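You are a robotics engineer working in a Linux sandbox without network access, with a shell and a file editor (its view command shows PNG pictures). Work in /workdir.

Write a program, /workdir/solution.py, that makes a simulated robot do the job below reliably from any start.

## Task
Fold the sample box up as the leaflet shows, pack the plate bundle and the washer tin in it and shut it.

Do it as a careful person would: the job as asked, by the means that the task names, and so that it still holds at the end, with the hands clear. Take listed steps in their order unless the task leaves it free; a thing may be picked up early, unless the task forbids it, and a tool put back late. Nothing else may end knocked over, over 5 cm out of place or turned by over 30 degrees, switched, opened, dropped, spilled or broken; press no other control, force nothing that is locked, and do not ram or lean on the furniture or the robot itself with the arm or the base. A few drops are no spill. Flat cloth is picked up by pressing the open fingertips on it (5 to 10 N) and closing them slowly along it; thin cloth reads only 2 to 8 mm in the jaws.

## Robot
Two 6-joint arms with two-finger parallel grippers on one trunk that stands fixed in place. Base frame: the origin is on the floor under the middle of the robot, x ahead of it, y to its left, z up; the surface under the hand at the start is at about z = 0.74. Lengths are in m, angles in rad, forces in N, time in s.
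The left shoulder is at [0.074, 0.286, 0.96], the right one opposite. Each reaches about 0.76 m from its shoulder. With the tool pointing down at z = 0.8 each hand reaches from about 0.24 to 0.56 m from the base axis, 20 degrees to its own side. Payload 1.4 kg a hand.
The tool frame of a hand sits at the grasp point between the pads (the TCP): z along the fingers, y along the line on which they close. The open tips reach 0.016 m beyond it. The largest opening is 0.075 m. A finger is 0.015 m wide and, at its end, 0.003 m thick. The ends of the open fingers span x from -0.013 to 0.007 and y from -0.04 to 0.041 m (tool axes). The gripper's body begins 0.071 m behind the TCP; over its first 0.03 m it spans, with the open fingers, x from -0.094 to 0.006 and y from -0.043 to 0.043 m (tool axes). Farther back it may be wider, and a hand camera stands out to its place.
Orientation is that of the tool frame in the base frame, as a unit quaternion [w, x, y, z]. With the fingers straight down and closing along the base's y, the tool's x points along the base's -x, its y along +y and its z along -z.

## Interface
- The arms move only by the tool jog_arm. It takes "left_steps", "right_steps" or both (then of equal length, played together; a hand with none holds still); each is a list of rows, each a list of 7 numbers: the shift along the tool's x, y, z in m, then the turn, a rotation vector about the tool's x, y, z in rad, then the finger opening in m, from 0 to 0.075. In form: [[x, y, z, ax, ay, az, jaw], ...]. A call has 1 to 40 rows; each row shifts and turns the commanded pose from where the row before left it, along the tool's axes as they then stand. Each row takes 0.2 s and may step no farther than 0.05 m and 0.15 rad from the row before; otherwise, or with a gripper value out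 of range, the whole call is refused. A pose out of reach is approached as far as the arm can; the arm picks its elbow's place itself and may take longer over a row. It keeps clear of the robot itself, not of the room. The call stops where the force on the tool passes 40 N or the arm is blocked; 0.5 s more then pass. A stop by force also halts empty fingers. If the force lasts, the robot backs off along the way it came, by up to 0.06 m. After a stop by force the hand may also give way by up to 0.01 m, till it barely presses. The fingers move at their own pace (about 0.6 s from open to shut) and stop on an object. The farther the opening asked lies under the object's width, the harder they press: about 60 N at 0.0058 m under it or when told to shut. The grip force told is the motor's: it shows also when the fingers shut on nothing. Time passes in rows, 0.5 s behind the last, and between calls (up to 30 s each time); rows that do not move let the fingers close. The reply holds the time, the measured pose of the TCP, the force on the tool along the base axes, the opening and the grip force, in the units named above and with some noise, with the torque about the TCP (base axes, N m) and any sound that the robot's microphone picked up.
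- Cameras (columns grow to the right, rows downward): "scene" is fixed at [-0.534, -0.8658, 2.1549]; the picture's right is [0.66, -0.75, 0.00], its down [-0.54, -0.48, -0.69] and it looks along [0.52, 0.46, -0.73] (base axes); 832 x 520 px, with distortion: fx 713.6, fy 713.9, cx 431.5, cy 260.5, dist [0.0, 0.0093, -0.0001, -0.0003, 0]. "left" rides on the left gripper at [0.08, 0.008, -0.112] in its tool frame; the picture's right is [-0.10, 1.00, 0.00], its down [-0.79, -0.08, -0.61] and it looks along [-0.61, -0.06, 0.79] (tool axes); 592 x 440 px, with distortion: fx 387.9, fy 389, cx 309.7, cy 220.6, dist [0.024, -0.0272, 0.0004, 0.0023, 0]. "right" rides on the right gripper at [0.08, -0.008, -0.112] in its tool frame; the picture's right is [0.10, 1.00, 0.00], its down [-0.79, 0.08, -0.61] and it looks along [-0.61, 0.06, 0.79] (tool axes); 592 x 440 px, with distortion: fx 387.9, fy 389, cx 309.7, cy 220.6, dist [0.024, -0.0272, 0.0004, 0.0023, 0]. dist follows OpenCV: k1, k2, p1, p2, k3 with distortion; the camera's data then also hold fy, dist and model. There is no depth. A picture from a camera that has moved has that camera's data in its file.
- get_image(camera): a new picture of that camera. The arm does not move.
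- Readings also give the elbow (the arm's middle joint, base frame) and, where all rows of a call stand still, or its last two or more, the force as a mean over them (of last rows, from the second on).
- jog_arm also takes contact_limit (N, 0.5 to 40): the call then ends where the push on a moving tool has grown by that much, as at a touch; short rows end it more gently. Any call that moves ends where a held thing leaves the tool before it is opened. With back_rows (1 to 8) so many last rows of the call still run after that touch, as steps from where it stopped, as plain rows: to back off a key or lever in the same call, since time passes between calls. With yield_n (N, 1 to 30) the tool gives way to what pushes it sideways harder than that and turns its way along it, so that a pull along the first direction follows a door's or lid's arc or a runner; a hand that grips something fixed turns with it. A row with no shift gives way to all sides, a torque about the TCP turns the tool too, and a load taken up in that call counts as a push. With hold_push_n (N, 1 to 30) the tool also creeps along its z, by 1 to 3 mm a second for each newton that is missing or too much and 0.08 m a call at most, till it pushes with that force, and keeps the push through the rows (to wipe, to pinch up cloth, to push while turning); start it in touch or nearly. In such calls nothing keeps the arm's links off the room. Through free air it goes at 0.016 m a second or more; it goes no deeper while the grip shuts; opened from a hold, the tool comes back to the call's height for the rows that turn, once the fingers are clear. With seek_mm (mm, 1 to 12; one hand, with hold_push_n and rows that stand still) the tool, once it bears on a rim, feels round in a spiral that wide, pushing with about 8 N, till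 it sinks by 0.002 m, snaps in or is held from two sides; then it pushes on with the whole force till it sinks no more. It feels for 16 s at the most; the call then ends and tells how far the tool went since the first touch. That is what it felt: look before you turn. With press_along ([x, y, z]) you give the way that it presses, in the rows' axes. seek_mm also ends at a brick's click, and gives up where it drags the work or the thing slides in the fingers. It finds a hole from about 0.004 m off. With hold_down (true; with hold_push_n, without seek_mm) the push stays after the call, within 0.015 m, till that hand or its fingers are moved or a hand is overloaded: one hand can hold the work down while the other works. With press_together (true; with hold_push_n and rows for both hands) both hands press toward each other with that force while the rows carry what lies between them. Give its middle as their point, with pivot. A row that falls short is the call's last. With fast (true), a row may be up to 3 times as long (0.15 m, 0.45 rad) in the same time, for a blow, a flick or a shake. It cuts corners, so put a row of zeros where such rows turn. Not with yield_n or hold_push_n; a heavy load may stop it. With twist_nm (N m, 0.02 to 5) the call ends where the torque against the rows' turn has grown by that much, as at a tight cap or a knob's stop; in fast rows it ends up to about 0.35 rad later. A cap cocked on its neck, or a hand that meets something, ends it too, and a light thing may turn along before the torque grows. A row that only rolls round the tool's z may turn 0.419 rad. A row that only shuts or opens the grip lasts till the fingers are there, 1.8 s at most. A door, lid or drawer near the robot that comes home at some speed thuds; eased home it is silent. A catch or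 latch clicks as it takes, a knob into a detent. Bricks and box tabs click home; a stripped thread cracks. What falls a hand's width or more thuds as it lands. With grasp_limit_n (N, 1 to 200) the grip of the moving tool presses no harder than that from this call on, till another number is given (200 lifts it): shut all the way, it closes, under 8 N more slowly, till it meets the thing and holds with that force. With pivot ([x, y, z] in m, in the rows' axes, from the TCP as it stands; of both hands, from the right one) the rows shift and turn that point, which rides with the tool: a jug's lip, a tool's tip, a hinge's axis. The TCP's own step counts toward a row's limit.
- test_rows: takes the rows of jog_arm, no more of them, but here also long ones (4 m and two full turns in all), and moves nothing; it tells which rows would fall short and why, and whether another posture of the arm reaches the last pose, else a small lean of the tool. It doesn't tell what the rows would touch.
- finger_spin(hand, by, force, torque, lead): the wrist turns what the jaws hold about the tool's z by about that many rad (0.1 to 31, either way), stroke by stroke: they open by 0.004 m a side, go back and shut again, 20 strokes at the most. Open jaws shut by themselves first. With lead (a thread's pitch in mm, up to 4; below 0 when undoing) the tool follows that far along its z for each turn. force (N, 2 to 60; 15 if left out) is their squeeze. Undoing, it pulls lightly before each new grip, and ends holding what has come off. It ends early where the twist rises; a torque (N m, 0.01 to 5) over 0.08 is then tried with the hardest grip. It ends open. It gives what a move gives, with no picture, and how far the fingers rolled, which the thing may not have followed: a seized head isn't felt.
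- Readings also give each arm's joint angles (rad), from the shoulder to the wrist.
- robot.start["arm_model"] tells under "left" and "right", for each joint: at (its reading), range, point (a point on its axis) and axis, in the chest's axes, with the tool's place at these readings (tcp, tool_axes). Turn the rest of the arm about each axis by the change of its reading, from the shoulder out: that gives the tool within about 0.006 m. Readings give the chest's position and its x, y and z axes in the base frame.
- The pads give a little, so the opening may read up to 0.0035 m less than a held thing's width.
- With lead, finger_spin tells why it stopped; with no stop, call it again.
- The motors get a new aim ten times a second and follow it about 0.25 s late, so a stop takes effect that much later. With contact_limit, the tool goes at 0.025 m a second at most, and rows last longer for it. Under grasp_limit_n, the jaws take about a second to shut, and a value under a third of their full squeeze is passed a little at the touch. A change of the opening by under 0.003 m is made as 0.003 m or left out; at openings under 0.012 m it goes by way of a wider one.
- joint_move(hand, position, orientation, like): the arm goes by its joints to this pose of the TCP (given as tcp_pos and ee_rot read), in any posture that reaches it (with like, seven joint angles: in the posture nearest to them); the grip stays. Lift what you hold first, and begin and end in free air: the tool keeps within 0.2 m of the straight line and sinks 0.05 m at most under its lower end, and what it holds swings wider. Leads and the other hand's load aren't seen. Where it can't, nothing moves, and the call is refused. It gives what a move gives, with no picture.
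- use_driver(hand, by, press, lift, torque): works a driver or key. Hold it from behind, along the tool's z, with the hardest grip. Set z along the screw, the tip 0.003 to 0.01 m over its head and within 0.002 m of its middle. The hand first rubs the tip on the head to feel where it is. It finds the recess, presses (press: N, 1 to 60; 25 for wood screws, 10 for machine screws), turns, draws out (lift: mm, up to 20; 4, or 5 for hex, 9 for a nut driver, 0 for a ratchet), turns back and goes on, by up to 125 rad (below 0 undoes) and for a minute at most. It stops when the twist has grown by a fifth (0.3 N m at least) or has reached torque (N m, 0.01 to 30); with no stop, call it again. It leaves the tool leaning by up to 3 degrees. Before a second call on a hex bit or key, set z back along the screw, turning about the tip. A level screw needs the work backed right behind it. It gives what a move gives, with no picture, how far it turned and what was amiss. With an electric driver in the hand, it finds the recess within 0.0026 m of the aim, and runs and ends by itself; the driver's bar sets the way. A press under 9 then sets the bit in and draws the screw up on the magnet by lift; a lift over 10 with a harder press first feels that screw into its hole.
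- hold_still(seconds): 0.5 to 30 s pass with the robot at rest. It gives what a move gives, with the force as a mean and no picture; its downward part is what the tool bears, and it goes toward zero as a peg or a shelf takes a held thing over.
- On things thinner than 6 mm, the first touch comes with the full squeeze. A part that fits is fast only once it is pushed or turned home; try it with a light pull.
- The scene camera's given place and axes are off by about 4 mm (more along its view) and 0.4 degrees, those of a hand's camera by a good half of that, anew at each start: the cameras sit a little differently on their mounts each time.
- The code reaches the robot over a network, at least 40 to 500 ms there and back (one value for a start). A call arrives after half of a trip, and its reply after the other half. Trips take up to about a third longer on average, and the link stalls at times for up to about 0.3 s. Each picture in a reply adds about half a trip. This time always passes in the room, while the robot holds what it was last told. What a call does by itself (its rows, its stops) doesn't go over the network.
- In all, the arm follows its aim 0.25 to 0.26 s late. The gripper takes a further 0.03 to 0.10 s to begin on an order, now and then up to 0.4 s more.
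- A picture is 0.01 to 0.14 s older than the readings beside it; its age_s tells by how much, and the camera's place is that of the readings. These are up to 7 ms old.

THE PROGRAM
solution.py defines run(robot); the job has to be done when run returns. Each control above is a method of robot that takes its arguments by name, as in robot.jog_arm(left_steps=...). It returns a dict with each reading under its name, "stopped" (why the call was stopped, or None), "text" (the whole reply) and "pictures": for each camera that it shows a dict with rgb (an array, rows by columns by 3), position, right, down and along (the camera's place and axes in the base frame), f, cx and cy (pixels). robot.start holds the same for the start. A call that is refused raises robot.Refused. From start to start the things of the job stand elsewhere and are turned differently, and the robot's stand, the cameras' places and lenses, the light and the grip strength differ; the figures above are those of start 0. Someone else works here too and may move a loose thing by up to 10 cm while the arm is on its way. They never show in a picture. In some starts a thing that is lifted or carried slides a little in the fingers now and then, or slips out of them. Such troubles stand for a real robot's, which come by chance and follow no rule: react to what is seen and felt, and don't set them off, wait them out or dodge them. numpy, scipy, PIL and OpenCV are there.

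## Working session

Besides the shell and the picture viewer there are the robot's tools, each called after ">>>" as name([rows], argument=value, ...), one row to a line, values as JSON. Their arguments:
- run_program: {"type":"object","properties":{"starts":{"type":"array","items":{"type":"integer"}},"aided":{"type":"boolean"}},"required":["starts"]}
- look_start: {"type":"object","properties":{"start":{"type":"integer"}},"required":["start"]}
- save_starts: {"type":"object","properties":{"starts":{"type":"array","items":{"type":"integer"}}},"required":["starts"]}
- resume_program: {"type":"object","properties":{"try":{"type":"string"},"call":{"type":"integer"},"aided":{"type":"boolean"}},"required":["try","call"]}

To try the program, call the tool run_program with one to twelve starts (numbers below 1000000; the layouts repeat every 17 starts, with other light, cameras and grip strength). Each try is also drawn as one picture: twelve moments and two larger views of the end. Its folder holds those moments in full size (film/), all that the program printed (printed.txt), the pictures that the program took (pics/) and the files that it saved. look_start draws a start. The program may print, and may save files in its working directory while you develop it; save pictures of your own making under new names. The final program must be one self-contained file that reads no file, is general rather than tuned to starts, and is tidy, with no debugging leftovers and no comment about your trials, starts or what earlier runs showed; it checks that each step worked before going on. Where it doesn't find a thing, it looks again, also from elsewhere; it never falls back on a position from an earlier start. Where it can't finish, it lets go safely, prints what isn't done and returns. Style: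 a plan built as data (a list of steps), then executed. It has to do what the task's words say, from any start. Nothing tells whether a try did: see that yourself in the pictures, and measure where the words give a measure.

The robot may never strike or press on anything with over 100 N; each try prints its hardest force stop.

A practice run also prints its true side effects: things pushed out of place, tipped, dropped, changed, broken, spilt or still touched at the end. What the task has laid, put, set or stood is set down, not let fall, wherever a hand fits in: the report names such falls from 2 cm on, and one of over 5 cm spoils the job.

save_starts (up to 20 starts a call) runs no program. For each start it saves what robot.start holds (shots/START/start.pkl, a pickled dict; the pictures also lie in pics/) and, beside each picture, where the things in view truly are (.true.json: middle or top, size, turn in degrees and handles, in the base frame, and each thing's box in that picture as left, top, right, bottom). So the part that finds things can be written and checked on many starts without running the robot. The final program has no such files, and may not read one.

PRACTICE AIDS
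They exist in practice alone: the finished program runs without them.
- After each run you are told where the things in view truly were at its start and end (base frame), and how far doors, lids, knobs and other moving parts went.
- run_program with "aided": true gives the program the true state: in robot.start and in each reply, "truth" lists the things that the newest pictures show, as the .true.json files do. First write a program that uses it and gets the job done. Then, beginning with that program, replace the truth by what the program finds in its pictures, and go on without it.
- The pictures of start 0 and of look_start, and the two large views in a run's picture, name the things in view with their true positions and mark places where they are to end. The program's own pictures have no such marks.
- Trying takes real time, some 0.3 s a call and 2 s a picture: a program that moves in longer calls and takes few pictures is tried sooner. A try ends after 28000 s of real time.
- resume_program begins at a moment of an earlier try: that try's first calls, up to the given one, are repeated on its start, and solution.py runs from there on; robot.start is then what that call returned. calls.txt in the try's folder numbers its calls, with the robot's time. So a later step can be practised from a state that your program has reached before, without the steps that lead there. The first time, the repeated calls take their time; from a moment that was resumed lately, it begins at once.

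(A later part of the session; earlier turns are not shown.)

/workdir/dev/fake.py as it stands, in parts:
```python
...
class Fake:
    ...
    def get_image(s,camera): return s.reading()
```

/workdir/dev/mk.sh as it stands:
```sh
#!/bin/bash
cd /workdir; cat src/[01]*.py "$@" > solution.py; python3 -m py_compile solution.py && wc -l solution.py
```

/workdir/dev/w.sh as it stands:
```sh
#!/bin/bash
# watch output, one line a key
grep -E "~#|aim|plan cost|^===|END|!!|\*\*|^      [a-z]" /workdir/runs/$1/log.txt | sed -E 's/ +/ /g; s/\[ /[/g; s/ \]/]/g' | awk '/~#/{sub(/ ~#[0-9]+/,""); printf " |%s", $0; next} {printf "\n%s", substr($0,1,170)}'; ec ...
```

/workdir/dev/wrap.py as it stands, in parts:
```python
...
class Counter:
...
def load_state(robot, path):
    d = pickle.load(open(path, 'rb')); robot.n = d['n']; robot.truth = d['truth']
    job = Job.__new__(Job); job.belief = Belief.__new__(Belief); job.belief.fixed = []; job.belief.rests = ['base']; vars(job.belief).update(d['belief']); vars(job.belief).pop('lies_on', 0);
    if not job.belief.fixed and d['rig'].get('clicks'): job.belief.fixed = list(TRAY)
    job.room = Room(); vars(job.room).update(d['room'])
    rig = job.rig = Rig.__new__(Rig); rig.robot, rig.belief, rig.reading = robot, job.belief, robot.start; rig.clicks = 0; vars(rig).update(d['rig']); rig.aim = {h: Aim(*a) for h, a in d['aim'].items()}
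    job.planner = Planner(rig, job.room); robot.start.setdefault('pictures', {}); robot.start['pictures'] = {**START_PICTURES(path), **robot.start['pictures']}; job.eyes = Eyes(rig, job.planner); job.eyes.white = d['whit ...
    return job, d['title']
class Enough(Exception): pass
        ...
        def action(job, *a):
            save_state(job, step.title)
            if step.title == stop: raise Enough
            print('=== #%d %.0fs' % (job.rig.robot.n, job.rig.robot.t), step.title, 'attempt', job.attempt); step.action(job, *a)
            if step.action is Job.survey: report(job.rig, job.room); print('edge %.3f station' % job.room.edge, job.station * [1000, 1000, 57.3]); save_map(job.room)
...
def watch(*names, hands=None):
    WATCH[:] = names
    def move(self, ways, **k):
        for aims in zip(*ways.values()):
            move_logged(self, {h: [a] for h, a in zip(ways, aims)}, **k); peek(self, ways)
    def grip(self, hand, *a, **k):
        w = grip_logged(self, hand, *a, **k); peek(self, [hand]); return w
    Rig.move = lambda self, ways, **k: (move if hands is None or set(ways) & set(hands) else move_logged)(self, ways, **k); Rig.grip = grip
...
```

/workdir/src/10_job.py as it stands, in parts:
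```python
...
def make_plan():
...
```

```bash
cd /workdir; grep -E 'fit #(54[0-9]|5[67][0-9]|59[0-9]) ' runs/102_start15/log.txt | cut -c1-70; ls runs/102_start15/pics | grep png | tr '\n' ' ' | cut -c1-100; sed -n '/^39[0-9] /p' runs/102_start15/calls.txt
```

```text
    fit #541 r 44/49 [0.8 0.7 0.5] 0.1s
    fit #544 l 34/46 [-0.5 -0.3 -0.6] 0.1s
    fit #560 r 92/138 [ 0.1 -0.8  0.2] 0.1s
    fit #560 r 13/113 [0. 0. 0.] 0.1s
    fit #562 l 23/104 [0. 0. 0.] 0.1s
    fit #563 r 33/72 [0. 0. 0.] 0.1s
    fit #560 r 94/138 [-0.1 -1.3  0.2] 0.1s
    fit #562 l 137/189 [-0.6 -0.8  0.4] 0.1s
    fit #563 r 58/68 [ 1.7 -0.4  0.1] 0.1s
    fit #560 r 13/113 [0. 0. 0.] 0.1s
    fit #562 l 23/104 [0. 0. 0.] 0.1s
    fit #563 r 33/72 [0. 0. 0.] 0.1s
    fit #565 l 24/97 [-0. -0.  0.] 0.1s
    fit #566 r 30/72 [ 0. -0. -0.] 0.1s
    fit #560 r 93/139 [-0.  -0.5  0.1] 0.1s
    fit #562 l 133/188 [-0.6  0.1  0.2] 0.1s
    fit #563 r 58/68 [ 1.5 -0.3  0. ] 0.1s
    fit #565 l 139/192 [0.1 0.2 0.1] 0.1s
    fit #566 r 57/67 [ 0.  -0.1  0. ] 0.1s
    fit #568 r 44/49 [-1.1 -0.3  0.3] 0.1s
    fit #571 l 33/46 [-0.2 -0.5 -0.6] 0.1s
    fit #590 r 26/63 [0. 0. 0.] 0.1s
    fit #590 r 57/67 [ 1.3 -0.2 -0.2] 0.1s
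    fit #590 r 26/63 [0. 0. 0.] 0.1s
    fit #592 l 14/86 [-0. -0.  0.] 0.1s
    fit #593 r 24/63 [-0.  0.  0.] 0.1s
    fit #590 r 57/67 [ 1.3 -0.2 -0.2] 0.1s
    fit #592 l 139/193 [-0.  -0.1 -0. ] 0.1s
    fit #593 r 58/68 [-0.1 -0.   0. ] 0.1s
    fit #595 r 54/60 [-1.  -0.5  0.1] 0.1s
    fit #598 l 28/40 [0.1 0.1 0. ] 0.1s
217_left.png 219_right.png 220_left.png 228_right.png 229_left.png 231_right.png 232_left.png 240_ri
390 1200.7 s get_image
391 1204.4 s jog_arm
392 1211.8 s jog_arm
393 1219.5 s hold_still
394 1224.8 s jog_arm
395 1227.8 s jog_arm
396 1230.6 s jog_arm
397 1230.9 s get_image
398 1231.2 s get_image
399 1239.8 s jog_arm
```

```bash
cd /workdir; cat > dev/x.py <<'E'
def run(robot):
    robot = Counter(robot); job, title = load_state(robot, '/workdir/runs/102_start15/state0566.pkl')
    watch('near wing', hands=['left'])
    step = [s for s in make_plan() if s.title == title][0]
    with suppress(Failure): step.action(job, *step.arguments)
    for c in ('scene', 'left', 'right'): robot.get_image(camera=c)
E
dev/mk.sh dev/wrap.py dev/x.py
```

```text
2407 solution.py
```

>>> resume_program(try="102_start15", call=566, aided=true)

```text
start 15: the program ran to its end; ended at 1868 s after 53 calls; force stops 1, the hardest at 40 N; side effects: none; picture: runs/103_start15/film.png
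truly, at the start (base frame, m): sample box middle [0.326, 0.072, 0.741], turned -3.0 degrees; plate bundle middle [0.261, -0.228, 0.748], turned -57.0 degrees; sample box inside top [0.326, 0.074, 0.743], turned -3.0 degrees; washer tin middle [0.406, -0.211, 0.748], turned -77.0 degrees; sample box back wall middle [0.332, 0.181, 0.741], turned to -0.0 degrees (shut 90.0, open 0.0); sample box left side middle [0.212, 0.079, 0.741], turned to -0.0 degrees (shut 90.0, open 0.0); sample box right side middle [0.44, 0.065, 0.741], turned to -0.0 degrees (shut 90.0, open 0.0); sample box front wall middle [0.32, -0.037, 0.741], turned to -0.0 degrees (shut 90.0, open 0.0); sample box inner wall middle [0.316, -0.098, 0.741], turned to 0.0 degrees (shut 90.0, open 0.0); sample box left back ear middle [0.218, 0.186, 0.741], turned to 0.0 degrees (shut 90.0, open 0.0); sample box wall top middle [0.318, -0.068, 0.741], turned to -0.0 degrees (shut 90.0, open 0.0); sample box right back ear middle [0.446, 0.173, 0.741], turned to 0.0 degrees (shut 90.0, open 0.0); sample box left front ear middle [0.206, -0.029, 0.741], turned to -0.0 degrees (shut 90.0, open 0.0); sample box right front ear middle [0.433, -0.042, 0.741], turned to -0.0 degrees (shut 90.0, open 0.0); sample box lid middle [0.338, 0.285, 0.741], turned to 0.0 degrees (shut 90.0, open 0.0); folding leaflet middle [0.588, 0.147, 0.873], turned -96.0 degrees
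truly, at the end (base frame, m): sample box middle [0.354, -0.024, 0.782], turned -7.0 degrees; plate bundle middle [0.361, -0.475, 0.748], turned -57.0 degrees; sample box inside top [0.354, -0.022, 0.782], turned -7.0 degrees; sample box left back ear middle [0.307, 0.063, 0.768], turned to 92.6 degrees (shut 90.0, open 0.0); sample box back wall middle [0.366, 0.074, 0.742], turned to 29.8 degrees (shut 90.0, open 0.0); sample box right back ear middle [0.421, 0.051, 0.766], turned to 86.0 degrees (shut 90.0, open 0.0); sample box lid middle [0.38, 0.177, 0.742], turned to -0.4 degrees (shut 90.0, open 0.0); sample box left side middle [0.269, 0.0, 0.806], turned to 89.3 degrees (shut 90.0, open 0.0); sample box right side middle [0.441, -0.022, 0.806], turned to 90.4 degrees (shut 90.0, open 0.0); sample box left lid wing middle [0.304, 0.19, 0.762], turned to 103.2 degrees (shut 90.0, open 0.0); sample box right lid wing middle [0.457, 0.17, 0.762], turned to 102.8 degrees (shut 90.0, open 0.0); sample box wall top middle [0.348, -0.065, 0.868], turned to 86.7 degrees (shut 90.0, open 0.0); sample box inner wall middle [0.347, -0.075, 0.843], turned to 92.6 degrees (shut 90.0, open 0.0); sample box front wall middle [0.346, -0.081, 0.846], turned to 89.5 degrees (shut 90.0, open 0.0); sample box lid flap middle [0.393, 0.275, 0.745], turned to 9.1 degrees (shut 90.0, open 0.0); folding leaflet middle [0.588, 0.147, 0.873], turned -96.0 degrees
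truly, parts that move: sample box back wall turns from 90 (shut) to 0 (open) degrees: -0 at the start, -2.4 to 89.2 on the way, 29.8 at the end; sample box left side turns from 90 (shut) to 0 (open) degrees: -0 at the start, -0 to 91.4 on the way, 89.3 at the end; sample box right side turns from 90 (shut) to 0 (open) degrees: -0 at the start, -0 to 91.4 on the way, 90.4 at the end; sample box front wall turns from 90 (shut) to 0 (open) degrees: -0 at the start, -0.1 to 90.5 on the way, 89.5 at the end; sample box inner wall turns from 90 (shut) to 0 (open) degrees: 0 at the start, 0 to 109.7 on the way, 92.6 at the end; sample box left back ear turns from 90 (shut) to 0 (open) degrees: 0 at the start, -0.9 to 168.7 on the way, 92.6 at the end; sample box wall top turns from 90 (shut) to 0 (open) degrees: -0 at the start, -0 to 96 on the way, 86.7 at the end; sample box right back ear turns from 90 (shut) to 0 (open) degrees: 0 at the start, 0 to 89.6 on the way, 86 at the end
```

```bash
cd /workdir; dev/w.sh 103_start15 | cut -c1-180 | head -14; ls runs/103_start15/pics | grep png | tr '\n' ' '
```

```text
 plan cost 1.9 option 0 of 3 {'l': ([-0.06, -0.64, -0.76], [0.08, 0.76, -0.64]), 'r': ([-0.19, 0.05, -0.98], [0.94, -0.26, -0.2])} at [352.1 -36.9] 3.8s
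 #569 r aim [-0. 138. 3.4] miss [-0.9 1. 1.4] F [-0.6 -0.7 22.7] w35.2
 #572 l aim [136.7 213. 71.3] miss [1.2 -0.3 0.8] F [-0.4 -0.8 -0.3] w44.7 | nw 18 tilt 30
 #574 l aim [136.7 213. 11.3] miss [2.9 -0.7 0.3] F [-0. 0.5 0.9] w44.7 | nw 18 tilt 30
 #576 l aim [136.7 213. 1.3] miss [2.7 -0.9 2.] F [2.2 3.6 10.2] w44.7 | nw 18 tilt 30
 #578 l aim [136.7 213. 1.3] miss [2.7 -0.9 2.2] F [2.7 3.7 10.3] w44.5 | nw 18 tilt 30
 #580 l aim [124.7 213. 4.5] miss [2.7 -0.9 0.8] F [6.9 0.8 1.4] w45.1 | nw 19 tilt 30
 #582 l aim [121.6 213. 13.5] miss [2. 0.3 0.6] F [6.6 1. 0.2] w45.1 | nw 31 tilt 30
 #584 l aim [115.5 213. 22.5] miss [1.2 -0.4 0.7] F [6.3 1.6 0.7] w45.1 | nw 45 tilt 30
 #586 l aim [107.5 213. 29.9] miss [-5.9 0.7 3.5] F [5.8 1.1 0.7] w45.0 | nw 66 tilt 30
 #588 l aim [97.9 213. 34.3] miss [-8. -0.1 2.8] F [4.8 -0.8 -1.6] w45.0 | nw 82 tilt 30
 #590 l aim [88. 213. 34.8] miss [-7.9 0.5 2.8] F [4.3 -0. 0.2] w39.8 | nw 98 tilt 30
 #592 l aim [81.2 213. 32.8] miss [-10.4 0.5 3.3] F [5.4 -0.3 1.8] w34.0 | nw 113 tilt 30
627_right.png 629_right.png 632_left.png 634_left.png 636_left.png 638_left.png 640_left.png 642_left.png 644_left.png 646_left.png 648_left.png 650_left.png 652_left.png 654_left.png 656_left.png 658_left.png 660_left.png 662_left.png 664_left.png 666_left.png 670_left.png 672_left.png 674_left.png 676_left.png 679_scene.png 680_left.png 681_right.png 
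```

```bash
cd /workdir; wc -l src/*; cat src/10_job.py
```

```text
   150 src/01_kin.py
    57 src/02_body.py
   115 src/03_card.py
   129 src/04_belief.py
   317 src/05_sight.py
   159 src/06_rig.py
   266 src/07_plan.py
   245 src/08_eyes.py
   320 src/09_strokes.py
   486 src/10_job.py
  2244 total


# ---------------------------------------------------------------- the work

ROOM_INSIDE = np.array([[-0.07, -0.062], [0.07, 0.076]])
BERTHS = np.array([(1, 0), (-1, 0), (0, 1), (0, -1), (1, 1), (-1, 1), (1, -1), (-1, -1)])


def wrapped(angle, period=2 * np.pi):
    return (angle + period / 2) % period - period / 2


def protrusion(name, place):
    """How far an item at a place in the box's frame stands out of the room that the shut box leaves."""
    points = item_outline(name, on_table(place))[:, :2]
    return max((ROOM_INSIDE[0] - points).max(), (points - ROOM_INSIDE[1]).max())


class Job:
    """Does the steps of a plan, and checks each in the pictures."""

    def __init__(self, robot):
        self.belief, self.room = Belief(robot.start), Room()
        self.rig = Rig(robot, self.belief)
        self.planner = Planner(self.rig, self.room)
        self.eyes = Eyes(self.rig, self.planner)
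        self.station = self.zone = self.doubts = self.way_back = None
        self.attempt = 0

    # ---- strokes

    def pairs(self, roles, strokes):
        """Options for Planner.best_of: the hand at the box's 'front' or 'lid' end does each (stroke, the other hand's)."""
        front = 'left' if self.belief.sense > 0 else 'right'
        hands = [front if role == 'front' else OTHER[front] for role in roles]
        return [dict(zip((hand, OTHER[hand]), pair)) for hand in hands for pair in strokes]

    def follow(self, stances, ways):
        """Leads the hands through {hand: keys} in step, staying where the first hand's keys say so."""
        (first, keys), rise = next(iter(ways.items())), 0.0
        stops = [number for number, key in enumerate(keys[:-1], 1) if key.then] + [len(keys)]
        for start, stop in zip([0] + stops, stops):
            self.rig.move({h: [shifted(self.planner.aim(stances[h], key), rise * Z) for key in way[start:stop]] for h, way in ways.items()})
            if keys[stop - 1].then == FEEL:
                rise = np.clip(self.rig.miss(first)[2], -0.004, 0.004)
            elif keys[stop - 1].then:
                self.rig.wait(keys[stop - 1].then)

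    def take_places(self, strokes, stances):
        aims = {h: self.planner.aim(stances[h], stroke.keys[0]) for h, stroke in strokes.items()}
        self.planner.travel({**aims, **{h: PARK[h] for h in SIDE if h not in aims}})

    def choose(self, options, may_slide=True):
        """The strokes and stances of the best option, after sliding the box to where one is easy if none is."""
        cost, strokes, stances = self.planner.best_of(options, self.belief.box())
        cost += self.crowding(self.belief.x[:3])
        place = self.better_place(options, cost) if may_slide and cost > EASY / (1 + self.attempt) else None
        if place is not None:
            self.slide(place)
            cost, strokes, stances = self.planner.best_of(options, self.belief.box())
        if strokes is None:
            raise Failure('the hands find no room for it')
        return strokes, stances

    def prepare(self, strokes, stances):
        self.take_places(strokes, stances)
        for hand in strokes:
            self.eyes.glance(hand)

    def perform(self, strokes, stances):
        """One hand may hold the box first and let go last."""
        holds = {h: stroke for h, stroke in strokes.items() if stroke.leave}
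        for hand, hold in holds.items():
            self.follow(stances, {hand: hold.keys})
        self.follow(stances, {h: stroke.keys for h, stroke in strokes.items() if h not in holds})
        for hand, hold in holds.items():
            self.follow(stances, {hand: hold.leave})

    def fold(self, options, expected):
        """Does the best of the options, after which some creases should have about these angles."""
        chosen = self.choose(options)
        self.prepare(*chosen)
        self.doubts = list(expected)
        self.perform(*chosen)
        self.belief.assume(expected, 0.15)

    # ---- where the box lies

    def outlines(self, places):
        """The box's outline at these places, as balls."""
        return as_balls(apply(self.belief.box(places), box_outline(self.belief.shape)[EDGE_CUT][::2]), 0.002)

    def crowding(self, places):
        outlines = self.outlines(places)
        return HARD * ramp(np.minimum(self.room.gap(outlines), trunk_gap(outlines)), 0.011, 0.002)

    def survey(self):
        """Finds everything, and chooses the station, the place where both hands get at all sides of the box, and the zone
        to be kept free. The more cramped the station is, the wider that is, as the box will have to be shifted about."""
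        self.eyes.survey()
        now, sense = self.belief.x[:3], self.belief.sense
        ideal = np.array([np.clip(self.room.edge + 0.125, 0.405, 0.43), 0.09 * sense, now[2] - wrapped(now[2], np.pi)])
        changes = grid(np.arange(-0.12, 0.031, 0.005), np.arange(-0.05, 0.051, 0.01), np.arange(-2, 3) * 0.08)
        places = ideal + changes
        outlines = self.outlines(places)
        cost = changes ** 2 @ [2500, 1500, 60] + strain(self.room.gap(outlines), 0.03) + self.crowding(places)
        cost += 1.5 * ramp(self.room.item_gap(outlines), 0.05, 0.04) + 5 * self.room.on_brink(places[:, 0] - 0.151, 0.006)
        if cost.min() >= IMPOSSIBLE:
            raise Failure('the table seems to have no room for the blank')
        self.station = places[cost.argmin()]
        way = [self.room.from_blank(self.belief.box(place)) for place in np.linspace(now, self.station, 9)]
        self.zone = np.minimum(np.min(way, 0) - 0.012, way[-1] - max(0.038, 0.03 + ideal[0] - self.station[0]))

    def better_place(self, options, cost):
        """A place about the station where one of the options is easier than this; None if there is none."""
        changes = grid(np.arange(-2, 6) * 0.0125, np.arange(-2, 3) * 0.04, np.arange(-3, 4) * 0.1)
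        places = self.station + changes[np.argsort(changes ** 2 @ [2500, 400, 40])]
        loose = self.room.item_gap(self.outlines(places), [name for name in ITEMS if self.unpacked(name) < 0.02])
        places = places[(self.crowding(places) == 0) & (loose > 0.01)]
        best = min(0.7 * cost, IMPOSSIBLE), None
        for count, place in enumerate([*places[:16], *self.planner.dice.permutation(places[16:])[:90]]):
            best = min(best, (self.planner.best_of(options, self.belief.box(place))[0], place), key=lambda b: b[0])
            if (best[1] is not None and best[0] < EASY * (0.5 + count / 100)) or (count > 50 and cost < IMPOSSIBLE):
                break
        return best[1]

    def distance_to(self, place):
        """How far the box's ends are from where they would be at a place."""
        ends = np.array([[0, -0.1, 0], [0, 0.22, 0]])
        return np.linalg.norm(apply(self.belief.box(place), ends) - apply(self.belief.box(), ends), axis=1).max()

    def next_place(self, place):
        """The end of the next piece of the way to a place; it keeps nearer to the robot if something is in the way."""
        now = self.belief.x[:3]
        goals = now + (place - now) / np.ceil(self.distance_to(place) / 0.085) - np.arange(5)[:, None] * 0.008 * X
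        gaps = self.room.gap(self.outlines(now + np.linspace(0, 1, 6)[:, None, None] * (goals - now)))
        return goals[(gaps[1:].min(0) > min(0.001, gaps[0, 0] - 0.002)).argmax()]

    def slide(self, place):
        """Slides the box to a place, a piece at a time."""
        for _ in range(6):
            if self.distance_to(place) < 0.008:
                return
            goal, shape = self.next_place(place), self.belief.shape
            move = inv(self.belief.box()) @ self.belief.box(goal)
            if self.belief.lies_on == 'back wall':
                options = self.pairs(('lid', 'front'), [(dragging(shape, move, (0, 0.2)),)])
            elif self.belief.fixed:
                options = self.pairs(('front', 'lid'), [(towing(shape, move),)])
            else:
                spots = [((x, near), (x, far)) for near in (-0.05, 0.01) for far in (0.22, 0.17) for x in (0, -0.055, 0.055)]
                options = self.pairs(('front',), [[dragging(shape, move, spot) for spot in pair] for pair in spots])
            chosen = self.choose(options, may_slide=False)
            self.prepare(*chosen)
            self.doubts = []
            self.perform(*chosen)
            self.belief.place(goal, 0.006, 0.025)
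            self.take_stock()

    def bring_to_station(self):
        self.slide(self.station)

    # ---- folding

    def holds(self, spots, shape, force=22):
        return [holding(spot, list(PANELS)[panel_at(np.array(spot))], shape, force) for spot in spots]

    def pry(self, name, edge):
        strokes = [prying(self.belief.shape, name, edge, along, 46 + 3 * self.attempt) for along in (0, -0.03)]
        self.fold(self.pairs(('front', 'lid'), strokes), {name: 14})

    def hoist(self, name, grips, end):
        strokes = [hoisting(self.belief.shape, name, *grip, angle) for angle in np.arange(end + 3 * self.attempt, 33, -4) for grip in grips]
        self.fold(self.pairs(('front', 'lid'), strokes), {name: 16})

    def stand_up(self, side, press):
        shape, end = self.belief.shape, 140 + 3 * self.attempt
        holds = self.holds(((0.02, 0.06), (-0.02, 0.06), (0, 0.11)), {**shape, side: end})
        self.fold(self.pairs(('front',), [(sweeping(shape, side, -0.03, end, press), hold) for hold in holds]),
                  {side: 82, **{ear: shape[ear] for ear in carried_by([side])[1:]}})

    def tuck(self, ear, holders):
        shape, side, options = self.belief.shape, PANELS[ear].parent, []
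        for span in ((13, 115), (35, 115), (13, 85), (60, 115), (13, 62), (90, 115)):
            for role, spot in holders.items():
                options += self.pairs((role,), [(tucking(shape, ear, span, side in self.belief.fixed), *self.holds([spot], shape, 12))])
        self.fold(options, {side: shape[side] - 4, ear: 85})

    def roll(self):
        """Rolls the front wall over the ears, while the other hand sets first one side upright and then the other."""
        shape = self.belief.shape
        strokes, stances = self.choose(self.pairs(('front',), [(rolling(shape, way), pinching(shape, 'far side', 0.045, 10)) for way in (1, -1)]))
        self.prepare(strokes, stances)
        (hand, stroke), (other, hold) = strokes.items()
        self.doubts, pause = ['wall top', 'far side', 'near side'], stroke.keys[ROLL_PAUSE - 1]
        self.follow(stances, {other: hold.keys})
        self.follow(stances, {hand: stroke.keys[:ROLL_PAUSE]})
        if self.rig.miss(hand) @ unit(self.rig.aim[hand].force) > 0.008:
            raise Failure('the wall has slipped off the finger')
        self.belief.assume({name: pause.shape[name] for name in FRONT})
        rest = Stroke(stroke.keys[ROLL_PAUSE - 1:], stances[hand][None], np.zeros(1), tuple(PANELS))
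        holds = [pinching(self.belief.shape, 'near side', along, 12) for along in (0.045, 0.06)]
        _, second, second_stances = self.planner.best_of([{hand: rest, other: hold} for hold in holds], self.belief.box())
        if second:
            self.follow(stances, {other: hold.leave})
            hold, stances = second[other], second_stances
            self.planner.travel({other: self.planner.aim(stances[other], hold.keys[0])})
            self.follow(stances, {other: hold.keys})
        self.follow(stances, {hand: stroke.keys[ROLL_PAUSE:-2]})
        self.squeeze_wall(hand, self.planner.aim(stances[hand], stroke.keys[-2]))
        self.follow(stances, {hand: stroke.keys[-2:]})
        self.follow(stances, {other: hold.leave})
        if self.rig.clicks:
            self.doubts = []
            self.belief.fix(dict.fromkeys(TRAY, 90))

    def squeeze_wall(self, hand, astride):
        """Squeezes the inner wall in. The fingers then hold it lightly, while the heel of the hand presses its tabs home."""
        rig = self.rig
        if rig.grip(hand, 0.0, 8, grasp_limit_n=200) < WALL + 0.004:
            rig.grip(hand, 0.0, 6, grasp_limit_n=9)
            press = shifted(astride, (TABLE + 0.056 - apply(astride.pose, HEEL)[2]) * Z)._replace(jaw=0.0, force=-25 * Z, at=HEEL, step=0.005)
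            rig.move({hand: [press] * 3})
        rig.grip(hand, 0.02, 5, grasp_limit_n=200)

    def latch(self):
        self.fold(self.pairs(('front',), [(latching(self.belief.shape),)]), {name: 90 for name in FRONT})

    def tilt(self, tops):
        """Tips the tray up to the first of these angles that the hands can do, and sets it down on its base."""
        shape = self.belief.shape
        start = shape['back wall'] * (self.belief.lies_on == 'back wall')
        strokes = [tilting(shape, along, start, max(top, start), draw) for top in tops for draw in (0, 0.05, 0.08) for along in (0.05, 0.03)]
        strokes = [(stroke._replace(costs=stroke.costs + number // 6 * 3),) for number, stroke in enumerate(strokes)]
        chosen = self.choose(self.pairs(('front', 'lid'), strokes))
        self.prepare(*chosen)
        self.doubts, self.belief.rests = [], EITHER_WAY
        self.perform(*chosen)
        self.belief.assume({'back wall': max(shape['back wall'], 0.45 * tops[0])}, 0.15)

    def fold_in(self, name, along, end, press, spots):
        """Folds a panel of the lid, while the other hand presses the lid onto the table."""
        belief, end = self.belief, end + 3 * self.attempt
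        laid = {**belief.shape, 'held': 'back wall', 'lid': 0}
        holds = [rocking(belief.shape, spot, {**laid, name: end}) for spot in spots]
        strokes, stances = self.choose(self.pairs(('lid',), [(sweeping(laid, name, along, end, press), hold) for hold in holds]))
        (hand, stroke), (other, hold) = strokes.items()
        self.prepare({other: hold}, stances)
        self.doubts, belief.rests = [name], ['back wall']
        try:
            self.follow(stances, {other: hold.keys})
            belief.loosen(0.002, 0.015, 0.03)
            self.planner.travel({hand: self.planner.aim(stances[hand], stroke.keys[0])})
            self.eyes.glance(hand)
            self.follow(stances, {hand: stroke.keys})
            belief.assume({name: 0.6 * end}, 0.15)
            self.planner.travel({hand: PARK[hand]})
            self.follow(stances, {other: hold.leave})
        finally:
            belief.rests = EITHER_WAY

    def shut(self):
        self.fold(self.pairs(('lid',), [shutting(self.belief.shape)]), {'back wall': 89, 'lid': 92})
        self.belief.assume({'flap': 87, 'near wing': 92, 'far wing': 92}, 0.03)

    # ---- the things to pack

    def beside_box(self, place):
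        """A place on the table in the box's frame."""
        T = inv(self.belief.box()) @ on_table(place)
        return np.array([T[0, 3], T[1, 3], np.arctan2(T[1, 0], T[0, 0])])

    def gripping(self, hand, name):
        return abs(self.rig.opening(hand) - ITEMS[name].across + 0.001) < 0.006

    def best_carry(self, name, start, goals, height):
        strokes = [(carrying(name, start, goal, turn, height),) for goal in goals
                   for turn in sorted((0, 0.8, -0.8, 1.6, -1.6) if is_round(name) else wrapped(goal[2] - start[2] + np.array([0, np.pi])), key=abs)]
        return self.planner.best_of(self.pairs(('lid', 'front'), strokes), self.belief.box())

    def pick_up(self, name, goals, height):
        """Takes an item in such a way that it can be set down at one of the goals; gives the stances and the keys left."""
        self.eyes.find_item(name)
        start = self.beside_box(self.room.items[name])
        _, strokes, stances = self.best_carry(name, start, goals, height)
        if strokes is None:
            raise Failure('no hand gets at the ' + name)
        self.take_places(strokes, stances)
        (hand, stroke), = strokes.items()
        seen = self.eyes.spot(name, [self.eyes.sight(hand)], self.room.items[name])
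        change = self.beside_box(self.room.items[name]) - start
        turn = 0.0 if is_round(name) else wrapped(change[2], np.pi)
        if not seen or np.linalg.norm(change[:2]) > 0.025 or abs(turn) > 0.3:
            raise Failure('the %s is not where it was' % name)
        keys = [key._replace(point=key.point + change * [1, 1, 0], tilt=key.tilt + turn * Z) for key in stroke.keys[:4]]
        self.follow(stances, {hand: keys[:3]})
        self.rig.grip(hand, 0.0, 8, grasp_limit_n=60)
        if not self.gripping(hand, name):
            raise Failure('the fingers missed the ' + name)
        self.rig.carrying, self.way_back = hand, (name, [self.planner.aim(stances[hand], key) for key in keys])
        del self.room.items[name]
        self.follow(stances, {hand: keys[3:]})
        return stances, stroke.keys[4:]

    def carry(self, name, goals, height):
        stances, keys = self.pick_up(name, goals, height)
        hand = self.rig.carrying
        self.planner.travel({hand: self.planner.aim(stances[hand], keys[0])})
        if height:
            self.eyes.glance(hand)
        if not self.gripping(hand, name):
            raise Failure('the %s has slipped out' % name)
        self.follow(stances, {hand: keys[:3]})
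        self.rig.carrying = None
        self.rig.grip(hand, keys[3].jaw, 5, grasp_limit_n=200)
        self.follow(stances, {hand: keys[3:]})
        self.room.items[name] = np.r_[apply(self.belief.box(), keys[3].point)[:2], 0]
        self.eyes.find_item(name)

    def in_the_way(self, name):
        if name not in self.room.items:
            return 1
        return -self.room.lookup(self.zone, *item_outline(name, on_table(self.room.items[name]))[:, :2].T).min()

    def free_spots(self, name, turns):
        """Some places near an item, out of the blank's way, where it could lie turned by so much."""
        room, (x, y) = self.room, Room.POINTS[:, :2].T
        size, now = np.hypot(ITEMS[name].length, ITEMS[name].across) / 2, room.items[name]
        reach = np.min([np.linalg.norm((Room.POINTS - shoulder(hand))[:, :2], axis=1) for hand in SIDE], 0)
        free = (np.minimum(self.zone, room.from_blank(self.belief.box())).ravel() > size + 0.012) & (np.abs(reach - 0.38) < 0.14)
        balls = as_balls(Room.POINTS, size)[:, None]
        free &= (x > room.edge + size + 0.02) & (room.gap(balls) > 0.025) & (room.item_gap(balls, (name,)) > 0.03)
        order = np.argsort(np.hypot(x - now[0], y - now[1]) + 1.5 * np.maximum(0.37 - x, 0))
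        return [self.beside_box(np.r_[spot, now[2] + turn]) for spot in Room.POINTS[order[free[order]], :2][:320:40] for turn in turns]

    def clear_away(self, name):
        if name in self.room.items:
            self.carry(name, self.free_spots(name, (0, 0.8, -0.8)), 0.0)
        else:
            self.eyes.find_item(name)

    def unpacked(self, name):
        return protrusion(name, self.beside_box(self.room.items[name])) if name in self.room.items else 1

    def berths(self, name):
        """The places for an item in the tray, beside the middle and clear of the other one."""
        def clear(berth):
            outline = item_outline(name, self.belief.box() @ pose(rot(berth[2] * Z), berth * [1, 1, 0]))
            return protrusion(name, berth) < -0.003 and self.room.item_gap(as_balls(outline), (name,)) > 0.005

        return list(filter(clear, np.c_[0.033 * BERTHS + [0, 0.005], np.arctan2(*BERTHS.T[::-1]) + (0 if is_round(name) else np.pi / 2)]))

    def pack(self, name):
        """Sets an item down in the tray; if no hand can do that in one grip, lays it ready for that."""
        def effort(start, goals, height):
            return self.best_carry(name, start, goals, height)[0]

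        self.doubts, berths = [], self.berths(name)
        start = self.beside_box(self.room.items[name]) if name in self.room.items else None
        if start is None or effort(start, berths, CARD) < EASY:
            return self.carry(name, berths, CARD)
        spots = [spot for spot in self.free_spots(name, (0, 0.8, -0.8, 1.6)) if effort(start, [spot], 0.0) < EASY]
        if not spots:
            return self.carry(name, berths, CARD)
        self.carry(name, [min(spots, key=lambda spot: effort(spot, berths, CARD))], 0.0)

    # ---- carrying a plan out

    def take_stock(self):
        """Looks at the box if it was touched since the last look."""
        if self.doubts is not None and self.station is not None:
            self.eyes.look(self.doubts)
        self.doubts = None

    def put_back(self):
        """Sets a carried item down where it was taken."""
        hand, (name, aims) = self.rig.carrying, self.way_back
        if self.gripping(hand, name):
            with suppress(Failure):
                self.planner.travel({hand: aims[3]})
                self.rig.move({hand: [aims[2]._replace(jaw=0.0, force=aims[3].force)]})
            with suppress(Failure):
                down = apply(self.rig.aim[hand].pose, END)[2] - TABLE
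                self.rig.move({hand: [shifted(self.rig.aim[hand]._replace(force=NONE, step=0.005), -down * Z)]})
        self.rig.carrying = None

    def withdraw(self):
        """Lets go, and draws the fingers back along their length."""
        rig = self.rig
        rig.settle()
        if rig.carrying:
            self.put_back()
        for hand in SIDE:
            with suppress(Failure):
                if rig.reading[hand + '_finger_force'] > 3:
                    rig.grip(hand, min(rig.opening(hand) + 0.025, 0.075), grasp_limit_n=200)
                for _ in range(4):
                    aim = rig.aim[hand]
                    if apply(aim.pose, END)[2] < TABLE + 0.08 or self.planner.work_gap(self.planner.resting(hand), self.belief.box()) < 0.025:
                        rig.move({hand: [shifted(aim._replace(step=0.012), 0.03 * unit(0.5 * Z - aim.pose[:3, 2]))]})
        self.doubts = self.doubts or []

    def achieve(self, step, plan):
        """Tries a step till the pictures show it done; the longer that takes, the more of its slack is granted."""
        for attempt in range(step.tries + 1):
            try:
                self.take_stock()
                if step.shortfall(self) <= step.slack * ramp(attempt, 1, 3):
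                    return True
                if attempt < step.tries:
                    for need in plan:
                        if need.title in step.needs and need.shortfall(self) > need.slack:
                            self.achieve(need, plan)
                    self.attempt = self.planner.whim = min(attempt, 2)
                    step.action(self, *step.arguments)
            except Failure as failure:
                print('%s: %s' % (step.title, failure))
                self.withdraw()
        return False


# ---------------------------------------------------------------- the plan

Step = namedtuple('Step', 'title action arguments shortfall slack needs tries can_wait', defaults=(0, (), 5, False))
Step.__doc__ = """What a Job is to do; by how much it is not yet done, and how much of that will do if need be;
the earlier steps that have to hold still; and whether a later step can make up for it."""


def short_of(degrees, *creases):
    return lambda job: degrees - sum(job.belief.shape[name] for name in creases)


def make_plan():
    plan = [Step('find the blank', Job.survey, (), lambda job: job.station is None, tries=2)]
    plan += [Step('move the %s aside' % name, Job.clear_away, (name,), lambda job, name=name: job.in_the_way(name), 0.02, tries=8) for name in ITEMS]
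    plan += [Step('slide the blank into reach', Job.bring_to_station, (), lambda job: job.distance_to(job.station) - 0.01, 0.02)]

    across = [('far side', handle, (holder, 0.021)) for handle, holder in ((-0.03, 0.03), (-0.03, 0), (0.03, -0.03))]
    plan += [Step('crack the far side', Job.pry, ('far side', 'near side'), short_of(9, 'far side'), 3),
             Step('stand the far side up', Job.stand_up, ('far side', 20), short_of(72, 'far side'), 8, ('crack the far side',)),
             Step('crack the near side', Job.hoist, ('near side', across, 46), short_of(9, 'near side'), 3, ('stand the far side up',)),
             Step('stand the near side up', Job.stand_up, ('near side', 12), short_of(72, 'near side'), 8, ('crack the near side',))]

    back_ears, front_ears = ('far back ear', 'near back ear'), ('far front ear', 'near front ear')
    plan += [Step('turn the %s in' % ear, Job.tuck, (ear, {'front': (0, 0.26), 'lid': (0, -0.11)}), short_of(68, ear), 10,
                  ('stand the %s up' % PANELS[ear].parent,), tries=3, can_wait=True) for ear in back_ears]
    plan += [Step('turn the %s in' % ear, Job.tuck, (ear, {'front': (0, 0.11)}), short_of(68, ear), 10,
                  ('stand the %s up' % PANELS[ear].parent,)) for ear in front_ears]

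    by_a_side = [(side, 0.045, (0, 0.032)) for side in ('near side', 'far side')]
    plan += [Step('crack the front wall', Job.hoist, ('front wall', by_a_side, 42), short_of(8, *FRONT), 3),
             Step('roll the front wall over', Job.roll, (), short_of(250, *FRONT), 0,
                  ('turn the far front ear in', 'turn the near front ear in', 'crack the front wall')),
             Step('press its tabs home', Job.latch, (), lambda job: 2 - job.rig.clicks, 0, ('roll the front wall over',))]
    plan += [Step('see that the %s is in' % ear, Job.tuck, (ear, {'front': (0, 0.26), 'lid': (0, -0.02)}), short_of(58, ear)) for ear in back_ears]

    by_the_sides = [(side, 0.035, (0, 0.021)) for side in ('near side', 'far side')]
    for wing, side in (('far wing', 'near side'), ('near wing', 'far side')):
        plan += [Step('crack the ' + wing, Job.hoist, (wing, [(side, 0.035, (y, 0.021)) for y in (-0.02, 0.01)], 46), short_of(8, wing), 3)]
    plan += [Step('crack the flap', Job.hoist, ('flap', by_the_sides, 41), short_of(8, 'flap'), 3),
             Step('fold the back wall up', Job.tilt, ((91, 85, 79),), short_of(28, 'back wall'), 5)]

    for wing, s in (('far wing', 1), ('near wing', -1)):
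        spots = [(s * x, y) for x, y in ((0, 0.138), (0.02, 0.145), (0.02, 0.17))]
        plan += [Step('fold the %s in' % wing, Job.fold_in, (wing, 0.01 + 0.01 * s, 155, 11, spots), short_of(91, wing), 3, ('crack the ' + wing,))]
    plan += [Step('fold the flap in', Job.fold_in, ('flap', -0.035, 102, 0, ((0, 0.16), (0, 0.14))), short_of(52, 'flap'), 10, ('crack the flap',)),
             Step('set the tray down', Job.tilt, ((0,),), lambda job: job.belief.lies_on != 'base')]

    plan += [Step('pack the ' + name, Job.pack, (name,), lambda job, name=name: job.unpacked(name), 0.016, tries=10) for name in ITEMS]
    return plan + [Step('shut the lid', Job.shut, (), short_of(176, 'back wall', 'lid'), 2)]


def execute(job, plan):
    """Does the steps in turn; gives those that are not done."""
    for number, step in enumerate(plan):
        if not job.achieve(step, plan) and not step.can_wait:
            return plan[number:]
    return []


def run(robot):
    job = Job(robot)
    left_undone = execute(job, make_plan())
    with suppress(Failure):
        job.planner.travel(PARK)
    print('Not done: ' + '; '.join(step.title for step in left_undone) if left_undone else 'The box is folded, packed and shut.')
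```

```bash
cd /workdir; dev/w.sh 103_start15 | tail -30; cat dev/mk.sh; cat dev/full.py
```

```text
 plan cost 1.9 option 0 of 3 {'l': ([-0.06, -0.64, -0.76], [0.08, 0.76, -0.64]), 'r': ([-0.19, 0.05, -0.98], [0.94, -0.26, -0.2])} at [352.1 -36.9] 3.8s
 #569 r aim [-0. 138. 3.4] miss [-0.9 1. 1.4] F [-0.6 -0.7 22.7] w35.2
 #572 l aim [136.7 213. 71.3] miss [1.2 -0.3 0.8] F [-0.4 -0.8 -0.3] w44.7 | nw 18 tilt 30
 #574 l aim [136.7 213. 11.3] miss [2.9 -0.7 0.3] F [-0. 0.5 0.9] w44.7 | nw 18 tilt 30
 #576 l aim [136.7 213. 1.3] miss [2.7 -0.9 2.] F [2.2 3.6 10.2] w44.7 | nw 18 tilt 30
 #578 l aim [136.7 213. 1.3] miss [2.7 -0.9 2.2] F [2.7 3.7 10.3] w44.5 | nw 18 tilt 30
 #580 l aim [124.7 213. 4.5] miss [2.7 -0.9 0.8] F [6.9 0.8 1.4] w45.1 | nw 19 tilt 30
 #582 l aim [121.6 213. 13.5] miss [2. 0.3 0.6] F [6.6 1. 0.2] w45.1 | nw 31 tilt 30
 #584 l aim [115.5 213. 22.5] miss [1.2 -0.4 0.7] F [6.3 1.6 0.7] w45.1 | nw 45 tilt 30
 #586 l aim [107.5 213. 29.9] miss [-5.9 0.7 3.5] F [5.8 1.1 0.7] w45.0 | nw 66 tilt 30
 #588 l aim [97.9 213. 34.3] miss [-8. -0.1 2.8] F [4.8 -0.8 -1.6] w45.0 | nw 82 tilt 30
 #590 l aim [88. 213. 34.8] miss [-7.9 0.5 2.8] F [4.3 -0. 0.2] w39.8 | nw 98 tilt 30
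 #592 l aim [81.2 213. 32.8] miss [-10.4 0.5 3.3] F [5.4 -0.3 1.8] w34.0 | nw 113 tilt 30
 #594 l aim [75.1 213. 31.4] miss [-12.4 0.8 2.2] F [4. 0.1 1.1] w28.3 | nw 126 tilt 30
 #596 l aim [69.2 213. 29.1] miss [-13.7 1.4 1.3] F [3.3 -1. 1.5] w21.5 | nw 137 tilt 30
 #598 l aim [64.1 213. 25.5] miss [-12.9 1.1 1.] F [2.2 -0.3 3.1] w21.5 | nw 146 tilt 30
 #600 l aim [59.9 213. 20.8] miss [-12.4 1.3 0.4] F [2.8 -0.8 3.] w21.5 | nw 155 tilt 30
 #602 l aim [56.9 213. 15.3] miss [-11.1 1.4 0.3] F [-0.1 -0.8 3.5] w21.3 | nw 165 tilt 30
 #604 l aim [56.9 213. 15.3] miss [-12.8 4. -4.7] F [0.8 -0.9 6.5] w21.3 | nw 172 tilt 30
 #607 l aim [56.9 213. 15.3] miss [-9. 1.2 -0.3] F [0.2 0.7 1.7] w21.1 | nw 164 tilt 30
 #609 l aim [59.9 213. 20.8] miss [0.9 0.2 1.3] F [1.7 0.3 -1.1] w21.3 | nw 139 tilt 30
 #611 l aim [64.1 213. 25.5] miss [3.8 1.4 -0.6] F [0.4 -0.4 1.3] w21.3 | nw 124 tilt 30
 #613 l aim [64.1 213. 85.5] miss [-0.5 1.4 0.9] F [0.6 0.5 -1.1] w21.3 | nw 103 tilt 30
 #616 r aim [-0. 126.5 86.9] miss [-0.2 -0.7 -2.4] F [0.2 1.2 -0.5] w35.2
#!/bin/bash
cd /workdir; cat src/[01]*.py "$@" > solution.py; python3 -m py_compile solution.py && wc -l solution.py
def run(robot): dev_run(robot)
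```

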